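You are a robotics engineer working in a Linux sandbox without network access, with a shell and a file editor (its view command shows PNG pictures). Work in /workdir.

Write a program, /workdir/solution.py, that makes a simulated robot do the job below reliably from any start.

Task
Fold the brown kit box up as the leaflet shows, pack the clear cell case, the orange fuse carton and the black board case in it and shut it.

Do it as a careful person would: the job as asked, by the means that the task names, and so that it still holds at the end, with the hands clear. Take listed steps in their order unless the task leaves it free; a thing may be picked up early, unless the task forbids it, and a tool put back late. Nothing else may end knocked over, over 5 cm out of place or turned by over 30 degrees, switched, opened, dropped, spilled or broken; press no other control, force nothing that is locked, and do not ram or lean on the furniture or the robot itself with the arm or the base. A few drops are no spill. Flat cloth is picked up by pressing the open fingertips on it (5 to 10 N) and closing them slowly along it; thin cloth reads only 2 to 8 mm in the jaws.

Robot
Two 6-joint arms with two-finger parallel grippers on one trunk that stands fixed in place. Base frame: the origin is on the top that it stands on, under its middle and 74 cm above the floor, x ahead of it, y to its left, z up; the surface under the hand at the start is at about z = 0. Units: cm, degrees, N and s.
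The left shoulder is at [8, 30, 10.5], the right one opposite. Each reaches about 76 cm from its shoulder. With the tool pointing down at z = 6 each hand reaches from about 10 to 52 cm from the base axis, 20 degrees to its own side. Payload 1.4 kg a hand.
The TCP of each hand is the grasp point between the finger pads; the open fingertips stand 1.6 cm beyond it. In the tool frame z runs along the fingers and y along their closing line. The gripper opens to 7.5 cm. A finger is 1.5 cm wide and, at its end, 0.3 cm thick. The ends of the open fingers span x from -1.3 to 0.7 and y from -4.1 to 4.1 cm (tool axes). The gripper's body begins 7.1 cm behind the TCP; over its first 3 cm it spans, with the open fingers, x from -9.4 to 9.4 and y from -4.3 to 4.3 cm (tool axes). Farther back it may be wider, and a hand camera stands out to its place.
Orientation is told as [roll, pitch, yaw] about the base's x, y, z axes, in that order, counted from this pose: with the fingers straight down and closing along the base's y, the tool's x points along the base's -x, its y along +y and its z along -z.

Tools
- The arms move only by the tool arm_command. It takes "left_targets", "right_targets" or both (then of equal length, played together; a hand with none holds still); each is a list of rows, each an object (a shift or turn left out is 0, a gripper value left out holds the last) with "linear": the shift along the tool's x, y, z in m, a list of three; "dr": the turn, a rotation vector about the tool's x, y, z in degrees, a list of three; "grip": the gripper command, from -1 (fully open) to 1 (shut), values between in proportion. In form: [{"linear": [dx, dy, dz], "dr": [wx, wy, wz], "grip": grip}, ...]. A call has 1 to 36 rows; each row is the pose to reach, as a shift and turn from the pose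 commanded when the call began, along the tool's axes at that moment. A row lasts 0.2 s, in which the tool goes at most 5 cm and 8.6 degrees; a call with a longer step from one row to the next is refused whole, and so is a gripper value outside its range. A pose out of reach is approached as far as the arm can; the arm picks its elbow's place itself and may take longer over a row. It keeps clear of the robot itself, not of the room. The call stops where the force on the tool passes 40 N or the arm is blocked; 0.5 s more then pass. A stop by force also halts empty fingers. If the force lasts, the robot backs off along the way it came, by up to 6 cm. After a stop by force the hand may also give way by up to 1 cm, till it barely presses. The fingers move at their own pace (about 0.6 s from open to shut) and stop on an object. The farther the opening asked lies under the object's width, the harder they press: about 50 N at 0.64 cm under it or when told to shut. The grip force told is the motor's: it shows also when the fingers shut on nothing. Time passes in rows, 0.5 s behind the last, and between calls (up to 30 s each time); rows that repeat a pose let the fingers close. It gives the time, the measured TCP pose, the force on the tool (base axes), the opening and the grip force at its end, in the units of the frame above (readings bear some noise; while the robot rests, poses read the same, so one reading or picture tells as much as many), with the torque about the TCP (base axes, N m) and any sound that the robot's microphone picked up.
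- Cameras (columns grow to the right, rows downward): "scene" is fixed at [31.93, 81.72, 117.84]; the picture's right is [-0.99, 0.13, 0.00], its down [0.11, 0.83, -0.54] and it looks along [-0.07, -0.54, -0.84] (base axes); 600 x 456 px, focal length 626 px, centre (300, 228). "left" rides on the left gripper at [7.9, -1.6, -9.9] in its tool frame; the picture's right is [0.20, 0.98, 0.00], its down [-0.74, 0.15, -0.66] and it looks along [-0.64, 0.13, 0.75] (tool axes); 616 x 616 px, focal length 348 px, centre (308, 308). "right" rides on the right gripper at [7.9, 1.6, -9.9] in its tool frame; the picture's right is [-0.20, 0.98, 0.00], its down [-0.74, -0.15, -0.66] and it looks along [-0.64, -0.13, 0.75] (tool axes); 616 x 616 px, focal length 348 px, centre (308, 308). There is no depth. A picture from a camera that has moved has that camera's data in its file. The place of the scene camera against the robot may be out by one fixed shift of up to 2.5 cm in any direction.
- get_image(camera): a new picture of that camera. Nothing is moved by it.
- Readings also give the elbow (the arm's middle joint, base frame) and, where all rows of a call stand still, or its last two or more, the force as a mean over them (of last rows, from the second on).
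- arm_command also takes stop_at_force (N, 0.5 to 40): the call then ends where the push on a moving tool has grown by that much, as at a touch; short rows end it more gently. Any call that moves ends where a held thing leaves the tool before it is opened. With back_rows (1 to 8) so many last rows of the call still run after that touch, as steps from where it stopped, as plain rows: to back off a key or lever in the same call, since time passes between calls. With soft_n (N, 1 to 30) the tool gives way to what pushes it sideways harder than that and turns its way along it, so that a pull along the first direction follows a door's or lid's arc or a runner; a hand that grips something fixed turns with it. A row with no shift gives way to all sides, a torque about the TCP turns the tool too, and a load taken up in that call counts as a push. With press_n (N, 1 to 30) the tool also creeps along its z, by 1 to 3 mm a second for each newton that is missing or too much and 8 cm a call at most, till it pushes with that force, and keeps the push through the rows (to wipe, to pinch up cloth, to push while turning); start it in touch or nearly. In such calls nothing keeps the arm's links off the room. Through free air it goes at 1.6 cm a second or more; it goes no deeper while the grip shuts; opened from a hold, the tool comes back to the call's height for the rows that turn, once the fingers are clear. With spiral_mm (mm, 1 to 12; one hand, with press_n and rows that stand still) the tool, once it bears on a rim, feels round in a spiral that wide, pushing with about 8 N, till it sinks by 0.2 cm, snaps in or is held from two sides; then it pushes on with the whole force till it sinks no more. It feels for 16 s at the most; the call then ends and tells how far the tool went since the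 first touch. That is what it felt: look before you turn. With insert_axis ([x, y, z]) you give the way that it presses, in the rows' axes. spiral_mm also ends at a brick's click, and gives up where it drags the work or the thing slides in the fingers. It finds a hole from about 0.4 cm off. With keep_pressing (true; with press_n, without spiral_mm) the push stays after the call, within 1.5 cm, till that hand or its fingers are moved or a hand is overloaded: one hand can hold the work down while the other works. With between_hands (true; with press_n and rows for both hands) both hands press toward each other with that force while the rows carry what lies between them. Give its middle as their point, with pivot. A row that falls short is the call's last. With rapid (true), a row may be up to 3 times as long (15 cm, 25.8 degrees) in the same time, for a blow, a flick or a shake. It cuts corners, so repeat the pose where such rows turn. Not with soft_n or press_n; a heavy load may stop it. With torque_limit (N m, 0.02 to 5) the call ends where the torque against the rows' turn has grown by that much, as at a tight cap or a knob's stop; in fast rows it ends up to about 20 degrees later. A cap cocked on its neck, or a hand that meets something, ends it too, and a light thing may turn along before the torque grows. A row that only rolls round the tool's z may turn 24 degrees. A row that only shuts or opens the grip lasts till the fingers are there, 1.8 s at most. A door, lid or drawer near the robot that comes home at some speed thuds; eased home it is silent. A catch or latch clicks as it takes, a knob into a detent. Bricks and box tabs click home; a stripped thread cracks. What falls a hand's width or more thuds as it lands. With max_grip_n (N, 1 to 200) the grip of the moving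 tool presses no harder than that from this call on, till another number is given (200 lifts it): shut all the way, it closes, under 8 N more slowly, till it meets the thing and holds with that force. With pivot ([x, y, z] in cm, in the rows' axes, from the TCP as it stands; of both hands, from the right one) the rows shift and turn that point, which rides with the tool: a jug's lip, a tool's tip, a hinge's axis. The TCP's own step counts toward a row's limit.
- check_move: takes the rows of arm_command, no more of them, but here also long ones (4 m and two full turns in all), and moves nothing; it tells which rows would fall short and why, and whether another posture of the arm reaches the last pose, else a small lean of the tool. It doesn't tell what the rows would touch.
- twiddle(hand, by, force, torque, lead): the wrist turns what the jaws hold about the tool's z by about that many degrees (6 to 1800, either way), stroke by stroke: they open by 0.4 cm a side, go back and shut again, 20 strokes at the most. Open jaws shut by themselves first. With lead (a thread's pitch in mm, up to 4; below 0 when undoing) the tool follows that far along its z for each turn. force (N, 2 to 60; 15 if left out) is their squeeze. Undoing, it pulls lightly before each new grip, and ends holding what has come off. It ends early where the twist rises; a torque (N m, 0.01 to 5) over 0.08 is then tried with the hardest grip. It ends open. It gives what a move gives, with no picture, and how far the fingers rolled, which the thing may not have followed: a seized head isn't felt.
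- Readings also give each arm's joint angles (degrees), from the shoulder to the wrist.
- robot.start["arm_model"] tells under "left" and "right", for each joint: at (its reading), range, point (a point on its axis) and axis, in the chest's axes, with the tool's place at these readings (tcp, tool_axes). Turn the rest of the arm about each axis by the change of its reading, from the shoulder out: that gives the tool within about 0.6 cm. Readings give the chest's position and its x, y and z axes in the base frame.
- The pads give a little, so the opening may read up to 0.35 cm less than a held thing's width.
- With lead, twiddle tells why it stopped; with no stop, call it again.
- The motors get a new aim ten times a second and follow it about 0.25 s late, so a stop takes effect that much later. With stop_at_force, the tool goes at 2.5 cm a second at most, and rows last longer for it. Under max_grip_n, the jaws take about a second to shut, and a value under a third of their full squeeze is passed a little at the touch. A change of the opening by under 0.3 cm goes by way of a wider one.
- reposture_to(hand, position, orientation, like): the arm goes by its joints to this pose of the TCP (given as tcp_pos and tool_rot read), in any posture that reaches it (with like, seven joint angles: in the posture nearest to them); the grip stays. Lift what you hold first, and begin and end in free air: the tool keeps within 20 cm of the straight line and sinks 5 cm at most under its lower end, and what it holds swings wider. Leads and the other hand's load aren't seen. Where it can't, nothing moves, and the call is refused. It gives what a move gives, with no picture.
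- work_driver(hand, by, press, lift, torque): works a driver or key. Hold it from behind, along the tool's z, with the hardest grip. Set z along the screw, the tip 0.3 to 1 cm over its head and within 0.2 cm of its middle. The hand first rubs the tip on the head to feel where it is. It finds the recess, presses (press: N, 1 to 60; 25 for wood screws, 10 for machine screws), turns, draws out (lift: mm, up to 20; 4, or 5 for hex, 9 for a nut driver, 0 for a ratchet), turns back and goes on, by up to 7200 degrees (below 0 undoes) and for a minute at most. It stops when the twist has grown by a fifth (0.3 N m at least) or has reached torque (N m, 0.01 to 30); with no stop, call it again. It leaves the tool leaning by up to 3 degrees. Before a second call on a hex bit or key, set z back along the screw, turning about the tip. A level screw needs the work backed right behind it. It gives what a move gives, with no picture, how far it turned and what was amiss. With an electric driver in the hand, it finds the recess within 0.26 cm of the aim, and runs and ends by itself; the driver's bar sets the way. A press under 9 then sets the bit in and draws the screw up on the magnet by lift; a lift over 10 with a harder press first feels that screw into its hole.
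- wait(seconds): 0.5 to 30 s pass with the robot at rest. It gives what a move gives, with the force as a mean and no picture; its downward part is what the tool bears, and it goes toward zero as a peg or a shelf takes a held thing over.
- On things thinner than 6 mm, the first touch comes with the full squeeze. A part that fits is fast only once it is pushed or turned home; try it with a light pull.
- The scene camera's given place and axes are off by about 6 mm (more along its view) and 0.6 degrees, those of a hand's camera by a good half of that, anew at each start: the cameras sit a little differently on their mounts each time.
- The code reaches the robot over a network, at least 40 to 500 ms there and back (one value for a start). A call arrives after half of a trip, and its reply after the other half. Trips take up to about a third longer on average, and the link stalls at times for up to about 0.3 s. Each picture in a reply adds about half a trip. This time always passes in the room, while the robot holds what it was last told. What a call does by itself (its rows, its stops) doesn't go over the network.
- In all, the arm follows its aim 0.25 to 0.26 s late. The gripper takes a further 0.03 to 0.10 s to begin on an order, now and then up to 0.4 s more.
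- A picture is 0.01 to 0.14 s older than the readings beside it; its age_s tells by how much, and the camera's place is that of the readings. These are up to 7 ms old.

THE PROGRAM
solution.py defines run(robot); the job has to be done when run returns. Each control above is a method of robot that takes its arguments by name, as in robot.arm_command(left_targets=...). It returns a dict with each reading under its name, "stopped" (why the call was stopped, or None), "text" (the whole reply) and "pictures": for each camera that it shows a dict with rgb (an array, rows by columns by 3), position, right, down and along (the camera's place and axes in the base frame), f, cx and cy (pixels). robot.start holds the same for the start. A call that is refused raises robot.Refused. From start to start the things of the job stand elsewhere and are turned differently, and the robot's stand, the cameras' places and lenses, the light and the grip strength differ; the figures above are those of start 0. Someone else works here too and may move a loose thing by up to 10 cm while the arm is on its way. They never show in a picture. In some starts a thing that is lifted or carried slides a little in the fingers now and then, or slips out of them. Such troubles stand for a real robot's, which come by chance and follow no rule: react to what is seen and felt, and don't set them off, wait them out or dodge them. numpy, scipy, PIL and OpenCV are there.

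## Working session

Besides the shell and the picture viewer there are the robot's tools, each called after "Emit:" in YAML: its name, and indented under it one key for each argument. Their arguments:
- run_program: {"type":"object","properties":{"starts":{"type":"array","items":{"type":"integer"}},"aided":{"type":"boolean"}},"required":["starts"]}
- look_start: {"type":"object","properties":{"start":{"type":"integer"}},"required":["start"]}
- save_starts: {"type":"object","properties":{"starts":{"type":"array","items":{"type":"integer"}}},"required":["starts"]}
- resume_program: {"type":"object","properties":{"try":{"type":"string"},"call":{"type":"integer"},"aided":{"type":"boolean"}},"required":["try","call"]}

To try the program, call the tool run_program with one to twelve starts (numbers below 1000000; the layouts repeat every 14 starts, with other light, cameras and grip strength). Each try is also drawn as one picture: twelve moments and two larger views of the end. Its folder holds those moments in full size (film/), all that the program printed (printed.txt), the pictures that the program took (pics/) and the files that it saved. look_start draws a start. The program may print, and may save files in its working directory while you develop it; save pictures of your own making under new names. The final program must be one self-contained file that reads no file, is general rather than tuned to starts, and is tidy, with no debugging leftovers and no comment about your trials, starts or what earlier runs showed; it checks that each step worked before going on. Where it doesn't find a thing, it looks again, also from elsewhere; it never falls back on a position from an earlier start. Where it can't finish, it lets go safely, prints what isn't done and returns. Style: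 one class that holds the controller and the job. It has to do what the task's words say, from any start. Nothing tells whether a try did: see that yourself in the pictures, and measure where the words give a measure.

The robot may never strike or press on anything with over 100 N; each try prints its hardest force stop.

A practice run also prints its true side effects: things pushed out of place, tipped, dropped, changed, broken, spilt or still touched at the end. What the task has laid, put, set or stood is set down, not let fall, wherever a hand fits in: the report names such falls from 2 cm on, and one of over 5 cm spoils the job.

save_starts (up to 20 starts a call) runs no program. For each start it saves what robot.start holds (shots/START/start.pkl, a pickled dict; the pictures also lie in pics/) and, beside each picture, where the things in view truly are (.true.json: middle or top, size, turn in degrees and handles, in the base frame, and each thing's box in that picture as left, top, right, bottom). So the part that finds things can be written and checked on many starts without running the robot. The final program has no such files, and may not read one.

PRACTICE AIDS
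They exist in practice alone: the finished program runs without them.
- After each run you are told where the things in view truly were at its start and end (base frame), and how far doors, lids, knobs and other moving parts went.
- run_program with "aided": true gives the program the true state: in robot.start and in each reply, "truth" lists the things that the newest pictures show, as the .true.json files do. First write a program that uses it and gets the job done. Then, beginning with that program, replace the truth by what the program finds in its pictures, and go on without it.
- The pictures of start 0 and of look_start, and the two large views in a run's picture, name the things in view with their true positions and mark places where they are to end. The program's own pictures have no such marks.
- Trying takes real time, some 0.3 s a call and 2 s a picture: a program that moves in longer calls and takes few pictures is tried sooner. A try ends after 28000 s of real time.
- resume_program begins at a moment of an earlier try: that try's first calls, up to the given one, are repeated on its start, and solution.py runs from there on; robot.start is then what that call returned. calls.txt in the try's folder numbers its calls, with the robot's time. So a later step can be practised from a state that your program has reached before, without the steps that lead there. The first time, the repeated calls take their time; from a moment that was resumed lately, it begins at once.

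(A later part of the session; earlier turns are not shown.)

```bash
cd /workdir; wc -l src/*.py dev/*.py; cat dev/dryall.sh
```

```text
   192 src/00_head.py
   465 src/05_box.py
   204 src/06_pictures.py
    57 src/07_state.py
   342 src/10_motion.py
   199 src/20_plans.py
   266 src/30_eyes.py
   162 src/35_views.py
   250 src/40_shift.py
   285 src/50_job.py
   368 dev/box_071.py
    31 dev/dry.py
    51 dev/flat.py
    36 dev/kin.py
     7 dev/kp.py
    22 dev/load.py
    15 dev/mont.py
    54 dev/ops.py
    20 dev/over.py
   316 dev/ramp_old.py
    66 dev/rig.py
    83 dev/rig2.py
     9 dev/scan.py
    31 dev/show.py
   107 dev/sim.py
    17 dev/st.py
    21 dev/t1.py
    64 dev/t2.py
    28 dev/t3.py
    30 dev/t4.py
    14 dev/t5.py
   108 dev/tail.py
   166 dev/tail_071.py
   163 dev/tail_old.py
   132 dev/tail_ramp.py
    22 dev/top.py
    19 dev/why.py
  4422 total
#!/bin/bash
cd /workdir; cp solution.py /tmp/dry_sol.py
printf '%s\n' "$@" | xargs -P 2 -I{} sh -c 'timeout 500 python3 dev/sim.py {} /tmp/dry_sol.py > /tmp/dry/out{}.txt 2>&1'
for k in "$@"; do echo "== $k: $(tail -1 /tmp/dry/$k/log.txt | cut -c1-60) | $(tr '\n' ';' < /tmp/dry/out$k.txt | cut -c1-600)"; grep -h "HIT" /tmp/dry/$k/log.txt | cut -c1-90 | head -4; done
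```

```bash
cd /workdir; cut -c1-220 /tmp/dry/6/log.txt | head -80; echo ......; cut -c1-220 /tmp/dry/3/log.txt | head -80
```

```text
#0 t0   search scene True [ 29.4  31.  -47.6] err [ 0.6 -0.4 -0.6]
#0 t0   map True 2
#5 t9   see scene True 183 0 d [-0.1 -0.   0. ] err [ 0.4 -0.4 -0.6] 
#5 t9   map True 2
#5 t9   item cell scene 1.31 err [ 0.6 -0.7 -1. ]
#5 t9   item cell scene 1.31 err [ 0.6 -0.7 -1. ]
#5 t9   item fuse scene 1.17 err [ 0.7 -0.4  0. ]
#5 t9   item fuse scene 1.17 err [ 0.7 -0.4  0. ]
#5 t9   item board scene 1.87 err [ 0.6 -0.1 -3.5]
#5 t9   item board scene 1.87 err [ 0.6 -0.1 -3.5]
#8 t12   see left True 79 0 d [-0.4  0.4  0. ] err [ 0.  -0.  -0.6] 
#11 t16   see left True 81 0 d [ 0.1 -0.3  0.1] err [ 0.1 -0.4 -0.5] 
#14 t22   see left True 62 0 d [-0.1  0.1 -0.1] err [ 0.  -0.3 -0.5] 
#18 t29   see left True 66 0 d [-0. -0.  0.] err [-0.  -0.3 -0.5] 
#22 t37   see left True 63 0 d [ 0.  0. -0.] err [ 0.  -0.3 -0.6] 
#25 t40   see left True 82 0 d [ 0.  0. -0.] err [ 0.  -0.3 -0.6] 
#25 t40 CAL left True [ 0.2  0.1  1.  -2.  -3.5  1.2] [-0.2  0.4 -0.1  0.1 -0.  -0.2  0.8  0.1 -0. ]
#25 t40   map True 2
#25 t40   item cell scene 1.31 err [ 0.2 -0.6 -1. ]
#25 t40   item cell scene 1.31 err [ 0.2 -0.6 -1. ]
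#25 t40   item fuse scene 1.16 err [ 0.3 -0.3  2.5]
#25 t40   item fuse scene 1.16 err [ 0.3 -0.3  2.5]
#25 t40   item board scene 1.87 err [ 0.2  0.  -3.5]
#25 t40   item board scene 1.87 err [ 0.2  0.  -3.5]
#25 t40 STEP 1 clear cell case set_aside cpu4 pics7
#25 t40 STEP 2 orange fuse carton set_aside cpu4 pics7
#25 t40 STEP 3 black board case set_aside cpu4 pics7
#25 t40 DRAG black board case [ 9.7 17.4 41.5]
#31 t54   see right True 106 0 d [ 0.1 -0.1  0.1] err [ 0.1 -0.4 -0.6] 
#34 t60   see right True 88 0 d [0.1 0.2 0.3] err [ 0.2 -0.2 -0.3] 
#37 t64   see right True 90 0 d [ 0.  -0.1  0.1] err [ 0.3 -0.3 -0.1] 
#40 t68   see right True 116 4 d [-0.   0.  -0.1] err [ 0.3 -0.3 -0.2] 
#43 t72   see right True 178 3 d [0.  0.  0.1] err [ 0.3 -0.3 -0.1] 
#46 t74   see right True 135 0 d [-0. -0. -0.] err [ 0.3 -0.3 -0.2] 
#46 t74 CAL right True [ 0.  -0.1  0.5 -1.1 -2.   0.5] [ 0.3  0.2  0.  -0.3  0.2 -0.2 -1.   0.3  0.2]
#49 t80   item board right 1.36 err [ 0.2 -0.2  0. ]
#54 t89   item board right 1.35 err [ 0.2 -0.2  0.1]
#54 t89   now [20.1 17.9 40. ]
#54 t89 CARRY black board case [20.1 17.9 40. ] [45.  55.  32.7]
#58 t97   see left True 106 0 d [0. 0. 0.] err [ 0.3 -0.3 -0.1] 
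#58 t97 CAL left True [-0.1  0.2  1.  -1.9 -3.5  1.3] [-0.2  0.5  0.1  0.3 -0.2 -0.2  0.7  0.1 -0. ]
#61 t100   item board left 1.84 err [ 0.2 -0.3 -0.4]
#63 t104     ! ['grasp at [0.  0.1 0.6]'] [0.2, 0.7, -0.5] [-0.5, 1.6, 0.2]
#63 t104   jaws left 4.3 [20.1 18.1  0.5]
#65 t111   jaws left 4.3 [44.9 55.   5.2]
#72 t119   item board left 1.84 err [ 0.3 -0.3  0.3]
#72 t119   lies [44.8 55.  33.5] truly [np.float64(44.525130580214), np.float64(55.296601553986214), 1] 80.24959130931799 0
#72 t119   station left side 1.28 [ 22.   16.5 -47.1] cpu0.2
#72 t119   station right side 1.21 [ 22.   16.5 -47.1] cpu0.3
#72 t119 STEP 4 left side fold_side cpu9 pics18
#73 t119   item cell scene 0.62 err [ 0.4 -0.4 -2. ]
#73 t119   item fuse scene 1.16 err [ 0.5 -0.4  2. ]
#73 t119   item board scene 0.0 err [0. 0. 0.]
#73 t119   station left side 1.28 [ 22.   16.5 -47.1] cpu0.2
#73 t119  slide left [4.5 0.  0.3] [ 0.  0. -1.] 12 [ 22.   16.5 -47.1]
#77 t126   see left True 71 0 d [-0.  0. -0.] err [ 0.3 -0.3 -0.1] 
#78 t128   slide l [ 4.6 -0.2  0.8] e[ 0.1 -0.2 -0.5] F[-0.  1. -0.] w7.5 | box[ 28.8  31.4 -47. ]
#79 t130   slide l [ 4.2 -1.5 -1.5] e[-0.3 -1.5 -1.8] F[-0.  1. -0.] w7.5 | 
#84 t140   slide l [4.5 0.  5.8] e[0.  0.  0.5] F[-0.  1. -0.] w7.5 | box[ 25.2  18.3 -47. ]
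#85 t140   see scene True 135 0 d [1.2 0.9 0.3] err [ 0.2 -0.2 -0.5] 
#87 t141   see left True 55 0 d [ 0.1 -0.1  0.3] err [ 0.3 -0.3 -0.2] 
#87 t141  slide left [4.5 0.  0.3] [ 0.  0. -1.] 4 [ 22.   16.5 -47.2]
#90 t144   see left True 45 0 d [ 0. -0. -0.] err [ 0.3 -0.3 -0.2] 
#91 t146   slide l [ 4.4 -0.1  0.8] e[-0.1 -0.1 -0.5] F[-0.  1. -0.] w7.5 | 
#92 t148   slide l [ 3.1 -1.1 -1.6] e[-1.4 -1.1 -1.9] F[-0.  1. -0.] w7.5 | 
#94 t151     ! ['HIT box -2.2 at [ 27.   16.1 -47.1]'] [0.2, 0.7, -0.5] [-0.5, 1.6, 0.2]
#95 t154   slide l [ 4.5 -0.   5.7] e[ 0.  -0.   0.4] F[-0.  1. -0.] w7.5 | box[ 27.   16.1 -47.1]
#96 t154   see scene True 122 1 d [ 1.6 -0.2  0.1] err [ 0.2 -0.2 -0.4] 
#98 t155   see left True 36 0 d [ 0.1 -0.1  0.1] err [ 0.3 -0.3 -0.3] 
#98 t155  slide left [4.5 0.  0.3] [ 0.  0. -1.] 5 [ 22.   16.5 -47.3]
#101 t156   see left True 35 0 d [ 0. -0.  0.] err [ 0.3 -0.3 -0.3] 
#102 t158   slide l [ 4.4 -0.   0.8] e[-0.1 -0.  -0.5] F[-0.  1. -0.] w7.5 | 
#103 t160     ! ['HIT box -2.2 at [ 27.   16.1 -47.1]'] [0.2, 0.7, -0.5] [-0.5, 1.6, 0.2]
#103 t160   slide l [ 3.1 -1.  -1.8] e[-1.4 -1.  -2.1] F[-0.  1. -0.] w7.5 | 
#105 t164     ! ['HIT box -3.9 at [ 27.4  14.  -48.3]'] [0.2, 0.7, -0.5] [-0.5, 1.6, 0.2]
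#106 t166   slide l [ 4.6 -0.2  5.8] e[ 0.1 -0.2  0.5] F[-0.  1. -0.] w7.5 | box[ 27.4  14.  -48.3]
#107 t167   see scene True 109 4 d [ 1.6 -0.3  0.2] err [ 0.2 -0.2 -0.4] 
#109 t167   see left True 31 1 d [ 0.1 -0.   0.1] err [ 0.2 -0.3 -0.3] 
#109 t167  slide left [4.5 0.  0.3] [ 0.  0. -1.] 6 [ 22.   16.5 -48.7]
#112 t169   see left True 31 0 d [ 0. -0.  0.] err [ 0.3 -0.3 -0.3] 
......
#0 t0   search scene True [  36.5   34.2 -100.3] err [ 1.1  0.4 -0.3]
#0 t0   map True 2
#5 t10   see scene True 177 0 d [ 0.1  0.  -0. ] err [ 1.2  0.5 -0.3] 
#5 t10   map True 2
#5 t10   item cell scene 1.32 err [ 1.4  0.5 -1. ]
#5 t10   item cell scene 1.32 err [ 1.4  0.5 -1. ]
#5 t10   item fuse scene 1.17 err [ 1.2  0.4 -2.5]
#5 t10   item fuse scene 1.17 err [ 1.2  0.4 -2.5]
#5 t10   item board scene 1.9 err [ 1.   0.6 -4. ]
#5 t10   item board scene 0.0 err [0. 0. 0.]
#9 t16   see left False 37 47 d [0. 0. 0.] err [ 1.2  0.5 -0.3] 
#12 t20   see left True 62 0 d [-1.1  0.3 -0. ] err [ 0.1  0.7 -0.3] 
#15 t25   see left True 106 0 d [ 0.1 -0.2  0.1] err [ 0.2  0.6 -0.2] 
#18 t30   see left True 82 0 d [ 0.1 -0.1  0.2] err [0.3 0.4 0. ] 
#21 t34   see left True 63 0 d [-0.  -0.   0.1] err [0.3 0.4 0.1] 
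#26 t45   see left True 88 1 d [-0.  -0.1  0.1] err [0.3 0.3 0.1] 
#26 t45 CAL left True [ 0.6  0.2  0.3 -4.1 -0.4  0.3] [ 0.4  0.5 -0.4  0.2  0.  -0.6  0.5 -0.1 -0. ]
#26 t45   map True 2
#26 t45   item cell scene 1.32 err [0.5 0.2 1.5]
#26 t45   item cell scene 1.32 err [0.5 0.2 1.5]
#26 t45   item fuse scene 1.18 err [ 0.3  0.3 -1. ]
#26 t45   item fuse scene 1.18 err [ 0.3  0.3 -1. ]
#26 t45   item board scene 1.91 err [0.2 0.6 1. ]
#26 t45   item board scene 0.0 err [0. 0. 0.]
#26 t45 STEP 1 clear cell case set_aside cpu4 pics7
#26 t45 STEP 2 orange fuse carton set_aside cpu4 pics7
#26 t45 STEP 3 black board case set_aside cpu4 pics7
#26 t45 DRAG black board case [12.  5. 39.]
#29 t48   see left True 92 0 d [-0. -0. -0.] err [0.3 0.3 0.1] 
#33 t58   see left True 86 0 d [ 0.  0. -0.] err [0.3 0.3 0.1] 
#33 t58 CAL left True [ 0.6  0.3  0.2 -4.  -0.5  0.3] [ 0.4  0.5 -0.4  0.2  0.  -0.5  0.4 -0.2 -0. ]
#36 t62   item board left 1.39 err [0.3 0.2 0. ]
#41 t70   item board left 1.45 err [ 0.4  0.2 -0.1]
#41 t70   now [18.5  4.5 40. ]
#41 t70 CARRY black board case [18.5  4.5 40. ] [ 27.  -23.   18.4]
#46 t82   see right True 115 0 d [-0.1  0.2 -0.1] err [ 0.2  0.5 -0. ] 
#49 t85   see right True 107 0 d [-0.  -0.  -0.2] err [ 0.2  0.5 -0.3] 
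#52 t90   see right True 138 0 d [ 0.1 -0.   0.2] err [ 0.3  0.5 -0.1] 
#55 t95   see right True 179 0 d [0. 0. 0.] err [ 0.3  0.5 -0.1] 
#58 t97   see right True 149 1 d [ 0. -0. -0.] err [ 0.3  0.5 -0.1] 
#61 t101   see right True 170 3 d [ 0. -0.  0.] err [ 0.3  0.5 -0. ] 
#61 t101 CAL right True [ 0.1 -0.6 -1.2  1.4  2.7 -0.8] [-0.2 -1.4  0.1  0.  -0.2 -0.1 -0.9 -0.7 -0.4]
#65 t108   item board right 0.71 err [-1.5 -0.9 -2.1]
#66 t110     ! ['HIT right body -1.4'] [-0.6, -0.4, 0.3] [-0.7, 0.2, 0.4]
#67 t111     ! ['HIT right body -1.4', 'grasp at [0.1 0.2 0.3]'] [-0.6, -0.4, 0.3] [-0.7, 0.2, 0.4]
#67 t111   jaws right 4.3 [18.3  4.6  0.4]
#68 t116   jaws right 4.3 [ 29.2 -22.3   3.7]
#75 t124   item board right 1.83 err [ 0.3  0.5 -0.2]
#75 t124   lies [ 29.1 -22.3  21. ] truly [np.float64(28.859705480148353), np.float64(-22.817612623321885), 1] -58.82697796211718 0
#75 t124   station left side -9.0 None cpu0.3
#75 t124   station right side 0.1 [  22.   12. -100.] cpu0.6
#75 t124 STEP 4 right side fold_side cpu12 pics19
#76 t128     ! ['HIT right body -1.2'] [-0.6, -0.4, 0.3] [-0.7, 0.2, 0.4]
#79 t131   see left True 119 0 d [-0.  -0.   0.1] err [0.3 0.5 0. ] 
#79 t131 CAL left True [ 0.8  0.3  0.2 -4.  -0.4  0.3] [ 0.4  0.5 -0.5  0.1  0.3 -0.6  0.4 -0.2 -0. ]
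#84 t142   see right True 68 0 d [ 0.  0. -0.] err [ 0.3  0.5 -0. ] 
#84 t142 CAL right True [ 0.1 -0.6 -1.2  1.4  2.7 -0.8] [-0.2 -1.4  0.1  0.1 -0.3 -0.1 -0.8 -0.7 -0.4]
#85 t142   item cell scene 1.33 err [ 0.5  0.4 -1.5]
#85 t142   item fuse scene 1.17 err [ 0.4  0.5 -1. ]
#85 t142   item board scene 1.9 err [ 0.1  0.4 -0.2]
#85 t142   station right side 0.08 [  22.   12. -100.] cpu0.6
#85 t142  slide left [4.5 0.  0.3] [ 0.  0. -1.] 19 [  22.   12. -100.]
#90 t154   see left True 59 0 d [-0. -0. -0.] err [ 0.3  0.5 -0. ] 
#91 t155   slide l [ 4.5 -0.1  0.9] e[ 0.  -0.1 -0.4] F[ 0. -1.  0.] w7.5 | box[  35.4   33.8 -100. ]
#92 t157   slide l [ 5.2 -1.  -1.6] e[ 0.7 -1.  -1.9] F[ 0. -1.  0.] w7.5 | 
#99 t171   slide l [4.4 0.1 5.8] e[-0.1  0.1  0.5] F[ 1. -1.  0.] w7.5 | box[ 25.   12.6 -99.9]
#100 t172   see scene True 134 1 d [1.  0.7 0.3] err [ 0.2  0.6 -0.4] 
#102 t172   see left True 64 1 d [ 0.  -0.2  0.3] err [ 0.3  0.5 -0.1] 
#102 t172  slide left [4.5 0.  0.3] [ 0.  0. -1.] 4 [  22.   12. -100.]
#105 t176   see left True 67 0 d [ 0. -0. -0.] err [ 0.3  0.5 -0.1] 
#106 t177   slide l [ 4.6 -0.2  0.8] e[ 0.1 -0.2 -0.5] F[ 0. -1.  0.] w7.5 | 
#107 t179   slide l [ 4.5 -1.3 -1.6] e[-0.  -1.3 -1.9] F[ 0. -1.  0.] w7.5 | 
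#109 t182     ! ['HIT box -2.4 at [ 26.2  11.2 -99.2]'] [-0.6, -0.4, 0.3] [-0.7, 0.2, 0.4]
#110 t185   slide l [4.5 0.  5.8] e[0.  0.  0.5] F[ 0. -1.  0.] w7.5 | box[ 26.2  11.2 -99.2]
#111 t185   see scene True 117 4 d [ 1.3 -0.1  0.6] err [ 0.2  0.6 -0.3] 
#113 t186   see left True 51 2 d [ 0.  -0.1  0.1] err [ 0.3  0.5 -0.2] 
#113 t186  slide left [4.5 0.  0.3] [ 0.  0. -1.] 5 [ 22.   12.  -99.4]
#116 t188   see left True 50 0 d [-0. -0.  0.] err [ 0.3  0.5 -0.2] 
#117 t189   slide l [ 4.4 -0.1  0.8] e[-0.1 -0.1 -0.5] F[ 0. -1.  0.] w7.5 | 
#118 t191     ! ['HIT box -2.4 at [ 26.2  11.2 -99.2]'] [-0.6, -0.4, 0.3] [-0.7, 0.2, 0.4]
```

```bash
cd /workdir; cat src/00_head.py src/07_state.py
```

```text
"""Folds the kit box, packs the three things and shuts the lid.

Lengths are in cm, angles in degrees, forces in N. The box frame has its origin in the middle of the
box's floor, X toward the lid and Y to the left of that.
"""
import re
from collections import namedtuple
from contextlib import suppress
from itertools import product

import cv2
import numpy as np
from scipy import ndimage
from scipy.spatial.transform import Rotation

X, Y, Z = np.eye(3)
HANDS = ('left', 'right')
SIDE = {'left': 1, 'right': -1}
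OTHER = {'left': 'right', 'right': 'left'}

# ---------------------------------------------------------------- the arms
JOINTS = [0, 1, 3, 4, 5, 6]
LIMITS = np.array([[-148, -88, 2, -88, 2, -118], [173, 118, 175, 88, 178, 118]], float)
STIFFNESS = np.array([80, 80, 80, 10, 10, 10.])          # N m per radian
FRICTION = np.array([.25, .65, .4, .55, .5, .45])         # degrees that a moving joint trails its aim
SWING = np.array([1, 1, 1, .6, .6, .4])                   # how much a degree of each joint moves the hand
DOWN = np.diag([-1., 1, -1])
TIP = np.array([0, 0, 1.6])
OPEN = 7.5
SLACK = .3                                                # play between the motors' readings and loaded fingertips
HOVER = 3.2 * Z
PARKED = np.array([0, -42, 95, 78, 90, 0.])
SHORT_ROW = r'(left|right) hand out of reach.*?row (\d+).*?short by ([\d.]+) cm'

# Balls round the links: link number, place in the link's axes, radius.
BALLS = np.array([
    [0, 0, 0, -2, 4.5], [1, 0, 0, 0, 4.5], [1, 0, 0, 7, 3.5], [1, 0, 0, 13, 3.5], [1, 0, 0, 20, 3.8],
    [2, 0, 0, 0, 5], [2, 5, 0, 5, 4.4], [2, 11, 0, 6, 3.3], [2, 17, 0, 6, 3.3], [3, 0, 0, 0, 3.8],
    [3, 5.5, 0, -7.4, 4.6], [4, 0, 0, 0, 3.6], [5, -4.4, 0, -13, 3.6],
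    [5, -1.8, 2.2, -8.4, 2.7], [5, -1.8, -2.2, -8.4, 2.7], [5, -6.8, 2.2, -8.4, 2.7], [5, -6.8, -2.2, -8.4, 2.7],
    [5, 3.8, -.9, -11.5, 1.3], [5, 8.4, -1.6, -10.4, 2.3],
    [5, -1.6, 1, -4.5, 2.3], [5, -1.6, -1, -4.5, 2.3], [5, -6, 1, -5, 2.1], [5, -6, -1, -5, 2.1],
    [5, -1.2, .3, -1.4, 1.7], [5, -1.2, -.3, -1.4, 1.7], [5, 0, .1, .8, .8], [5, 0, -.1, .8, .8]])
BULK = BALLS[:, 4] + np.r_[0, .9, .7, .3, .4, 1.8, 1.4, .8, 1.1, 1.2, .6, np.zeros(10), .6, .6, np.zeros(4)]      # toward the other arm
FEET = np.array([(6, 30 * s + y, 2.6) for s in (1, -1) for y in (-7.3, -3.6, 3.6, 7.3)])      # balls round the arms' base plates
WRIST, CAMERA, FINGERS = 9, 17, 19                        # first ball of each group

# One point of a hand's way: fingertips' middle, tool axes, opening, force to exert, and which finger exerts it.
Way = namedtuple('Way', 'tip axes width force finger', defaults=(0., np.zeros(3), 0))


def vec(*values):
    return np.array(values, float)


def unit(v):
    return v / np.linalg.norm(v, axis=-1, keepdims=True)


def cos(degrees):
    return np.cos(np.radians(degrees))


def sin(degrees):
    return np.sin(np.radians(degrees))


def wrap(degrees):
    return (degrees + 180) % 360 - 180


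def heading(degrees):
    return vec(cos(degrees), sin(degrees), 0)


def apply(R, v):
    return (R @ np.asarray(v, float)[..., None])[..., 0]


def inverse(R):
    return np.swapaxes(R, -1, -2)


def about(axis, degrees):
    """Turn about a unit axis; degrees may be an array."""
    K = np.cross(np.eye(3), axis)
    a = np.radians(np.asarray(degrees, float))[..., None, None]
    return np.eye(3) + np.sin(a) * K + (1 - np.cos(a)) * (K @ K)


def spin(rotation_vector):
    angle = np.linalg.norm(rotation_vector)
    return about(np.asarray(rotation_vector) / angle, angle) if angle > 1e-12 else np.eye(3)


def spin_of(R):
    return Rotation.from_matrix(R).as_rotvec(degrees=True)


def tool_axes(along, closing):
    """Axes of a tool whose fingers point along one line and close as nearly as may be along another."""
    z = unit(along)
    y = unit(closing - z * (closing @ z))
    return np.array([np.cross(y, z), y, z]).T


def links(hand, q):
    """Origins and axes of the six links for joint angles q; the last is the TCP with the tool's axes."""
    side, q = SIDE[hand], np.asarray(q, float)
    R = [about(Z, -side * q[..., 0])]
    for axis, angle in ((Y, q[..., 1]), (Y, q[..., 2] - 90), (Y, q[..., 3] - 90), (X, side * (q[..., 4] - 90))):
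        R.append(R[-1] @ about(axis, angle))
    R.append(R[-1] @ about(Z, side * q[..., 5]) @ DOWN)
    p = [vec(6, 30 * side, 6.4) + 0 * R[0][..., 0]]
    for k, step in ((0, (2, 0, 4.1)), (1, (0, 0, 26.4)), (2, (24.5, 0, 6)), (3, (0, 0, -7.4)), (5, (4.4, 0, 16.6))):
        p.append(p[-1] + R[k] @ vec(*step))
    return np.stack(p, -2), np.stack(R, -3)


def joint_angles(hand, tcp, axes):
    """Joint angles for a pose of the TCP, and the cm by which it lies inside the arm's reach."""
    side = SIDE[hand]
    wrist = tcp - axes @ vec(4.4, 0, 16.6) - vec(6, 30 * side, 10.5)
    azimuth = np.degrees(np.arctan2(wrist[..., 1], wrist[..., 0]))
    M = about(Z, -azimuth) @ axes @ DOWN
    pitch = np.degrees(np.arctan2(M[..., 0, 2], M[..., 2, 2]))
    sway = -np.degrees(np.arcsin(np.clip(M[..., 1, 2], -1, 1)))
    roll = np.degrees(np.arctan2(M[..., 1, 0], M[..., 1, 1]))
    out = np.hypot(wrist[..., 0], wrist[..., 1]) - 2 + 7.4 * sin(pitch)
    up = wrist[..., 2] + 7.4 * cos(pitch)
    upper, fore = 26.4, np.hypot(24.5, 6)
    bend = np.arccos(np.clip((out ** 2 + up ** 2 - upper ** 2 - fore ** 2) / (2 * upper * fore), -1, 1))
    shoulder = np.degrees(np.arctan2(out, up) - np.arctan2(fore * np.sin(bend), upper + fore * np.cos(bend)))
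    elbow = np.degrees(bend + np.arctan2(6, 24.5))
    nod = wrap(pitch + 180 - shoulder - elbow)
    q = np.stack([-side * azimuth, shoulder, elbow, nod, 90 + side * sway, side * roll], -1)
    return q, upper + fore - np.hypot(out, up)


def within_limits(q):
    """Degrees between joint angles and the nearest limit."""
    return np.minimum(q - LIMITS[0], LIMITS[1] - q).min(-1)


def joint_lines(hand, p, R):
    """A point and the direction of each joint's axis."""
    side = SIDE[hand]
    axes = [-side * R[..., 0, :, 2], R[..., 1, :, 1], R[..., 2, :, 1], R[..., 3, :, 1], side * R[..., 4, :, 0], side * R[..., 4, :, 2]]
    return p[..., [0, 1, 2, 3, 4, 4], :], np.stack(axes, -2)


def joint_torques(hand, p, R, point, force):
    """Torques (N m) of a force at a point of the tool about the six joints."""
    pivots, axes = joint_lines(hand, p, R)
    return np.sum(axes * np.cross(point[..., None, :] - pivots, np.asarray(force, float)[..., None, :]), -1) / 100


def weight_torques(hand, q):
    """Torques (N m) of the links' weights about the six joints."""
    p, R = links(hand, q)
    pivots, axes = joint_lines(hand, p, R)
    gripper = p[..., 5:, :] + R[..., 5:, :, :] @ vec(-4.4, 0, -9.5)
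    middles = np.concatenate([(p[..., 1:5, :] + p[..., [2, 3, 4, 4], :]) / 2, gripper], -2)
    borne = np.triu(np.ones((6, 5)), -1) * vec(1.2, 1, .45, .4, .7)
    moments = borne @ middles - borne.sum(1)[:, None] * pivots
    return .0981 * (axes[..., 1] * moments[..., 0] - axes[..., 0] * moments[..., 1])


def balls(hand, q, width):
    """Middles of the balls that stand for an arm."""
    p, R = links(hand, q)
    link = BALLS[:, 0].astype(int)
    local = np.broadcast_to(BALLS[:, 1:4], np.shape(q)[:-1] + (len(BALLS), 3)).copy()
    local[..., CAMERA:FINGERS, 1] *= SIDE[hand]
    local[..., FINGERS:, 1] += np.sign(BALLS[FINGERS:, 2]) * np.asarray(width, float)[..., None] / 2
    return p[..., link, :] + apply(R[..., link, :, :], local)


def gaps(a, radii_a, b, radii_b):
    """Least gap between two sets of balls."""
    squares = (a ** 2).sum(-1)[..., None] + (b ** 2).sum(-1)[..., None, :] - 2 * a @ inverse(b)
    return (np.sqrt(np.maximum(squares, 0)) - radii_a[:, None] - radii_b).min((-1, -2))


def block(middle, yaw, size, slope=0.):
    """Planes of an upright block standing on the table; its -Y face may lean back by slope."""
    R = about(Z, yaw)
    normals = np.array([R @ X, -R @ X, R @ Y, R @ (-Y * cos(slope) + Z * sin(slope)), Z])
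    foot = vec(middle[0], middle[1], 0)
    points = foot + np.array([R @ X * size[0], -R @ X * size[0], R @ Y * size[1], -R @ Y * size[1], 2 * Z * size[2]]) / 2
    return normals, np.sum(normals * points, 1)



# ---------------------------------------------------------------- what the pictures correct
# For each arm: its joints' offsets and sag, its stand's turn and shift, its tool's turn, its camera's turn and shift.
# Then the scene camera's turn and shift, the box's pose, its folds, and the shake of a camera in one picture.
CREASES = list(PANELS)[1:]
SLOTS = {'left': slice(0, 27), 'right': slice(27, 54), 'scene': slice(54, 60), 'pose': slice(60, 63),
         'folds': slice(63, -6), 'shake': slice(-6, None)}
ARM_USUAL = np.r_[np.zeros(6), 0, .03, -.1, .7, .9, 0, 0, -.4, np.zeros(13)]
ARM_UNSURE = np.r_[1, 1, 2, 3, 2, 2, .01, .1, .15, .6, .7, .3, np.repeat([.8, .6, 1, .5, .25], 3)]
USUAL = np.r_[ARM_USUAL, ARM_USUAL, np.zeros(15 + len(CREASES))]
UNSURE = np.r_[ARM_UNSURE, ARM_UNSURE, np.repeat([.6, 1.5], 3), 3, 3, 8, np.full(len(CREASES), .4), np.repeat([.12, .05], 3)]
LOOSE = vec(2, 2, 6)


def lineage(name):
    return [name] + lineage(PANELS[name].parent) if PANELS[name].parent else []


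CARRIED = {crease: [name for name in PANELS if crease in lineage(name)] for crease in CREASES}


def error_rates(hand, q, point):
    """How the tool turns (three rows) and a point of it shifts (three more) with each error of an arm and of a camera there."""
    p, R = links(hand, q)
    (pivots, axes), tool, none = joint_lines(hand, p, R), R[5].T, np.zeros((3, 3))
    turns = np.vstack([axes, axes * weight_torques(hand, q)[:, None], np.eye(3), none, tool, tool, none])
    shifts = np.radians(np.cross(turns, point - np.vstack([pivots] * 2 + [p[0]] * 6 + [p[5]] * 3 + [point] * 6)))
    shifts[15:18], shifts[24:] = np.eye(3), tool
    return np.c_[turns, shifts].T


def fold_slots(creases):
    return [SLOTS['folds'].start + CREASES.index(name) for name in creases]


def loosened(doubt, slots, spread_):
    """A covariance in which some values have become unsure by so much more."""
    doubt, slots = doubt.copy(), np.arange(len(doubt))[slots]
    doubt[slots, slots] += np.square(spread_)
    return doubt


def corrected(doubt, rates, misses, noises):
    """The Kalman filter's change of the state, and the covariance that is left."""
    weighted = rates.T / noises ** 2
    after = np.linalg.solve(np.eye(len(doubt)) + doubt @ weighted @ rates, doubt)
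    after = (after + after.T) / 2
    return after @ weighted @ misses, after


def box_in(state):
    return state[SLOTS['pose']].copy(), dict(zip(CREASES, state[SLOTS['folds']]))


# The outcome of fitting the box to a picture: state, covariance, and how many points of its outline agree and disagree.
Fit = namedtuple('Fit', 'state doubt right wrong')
```

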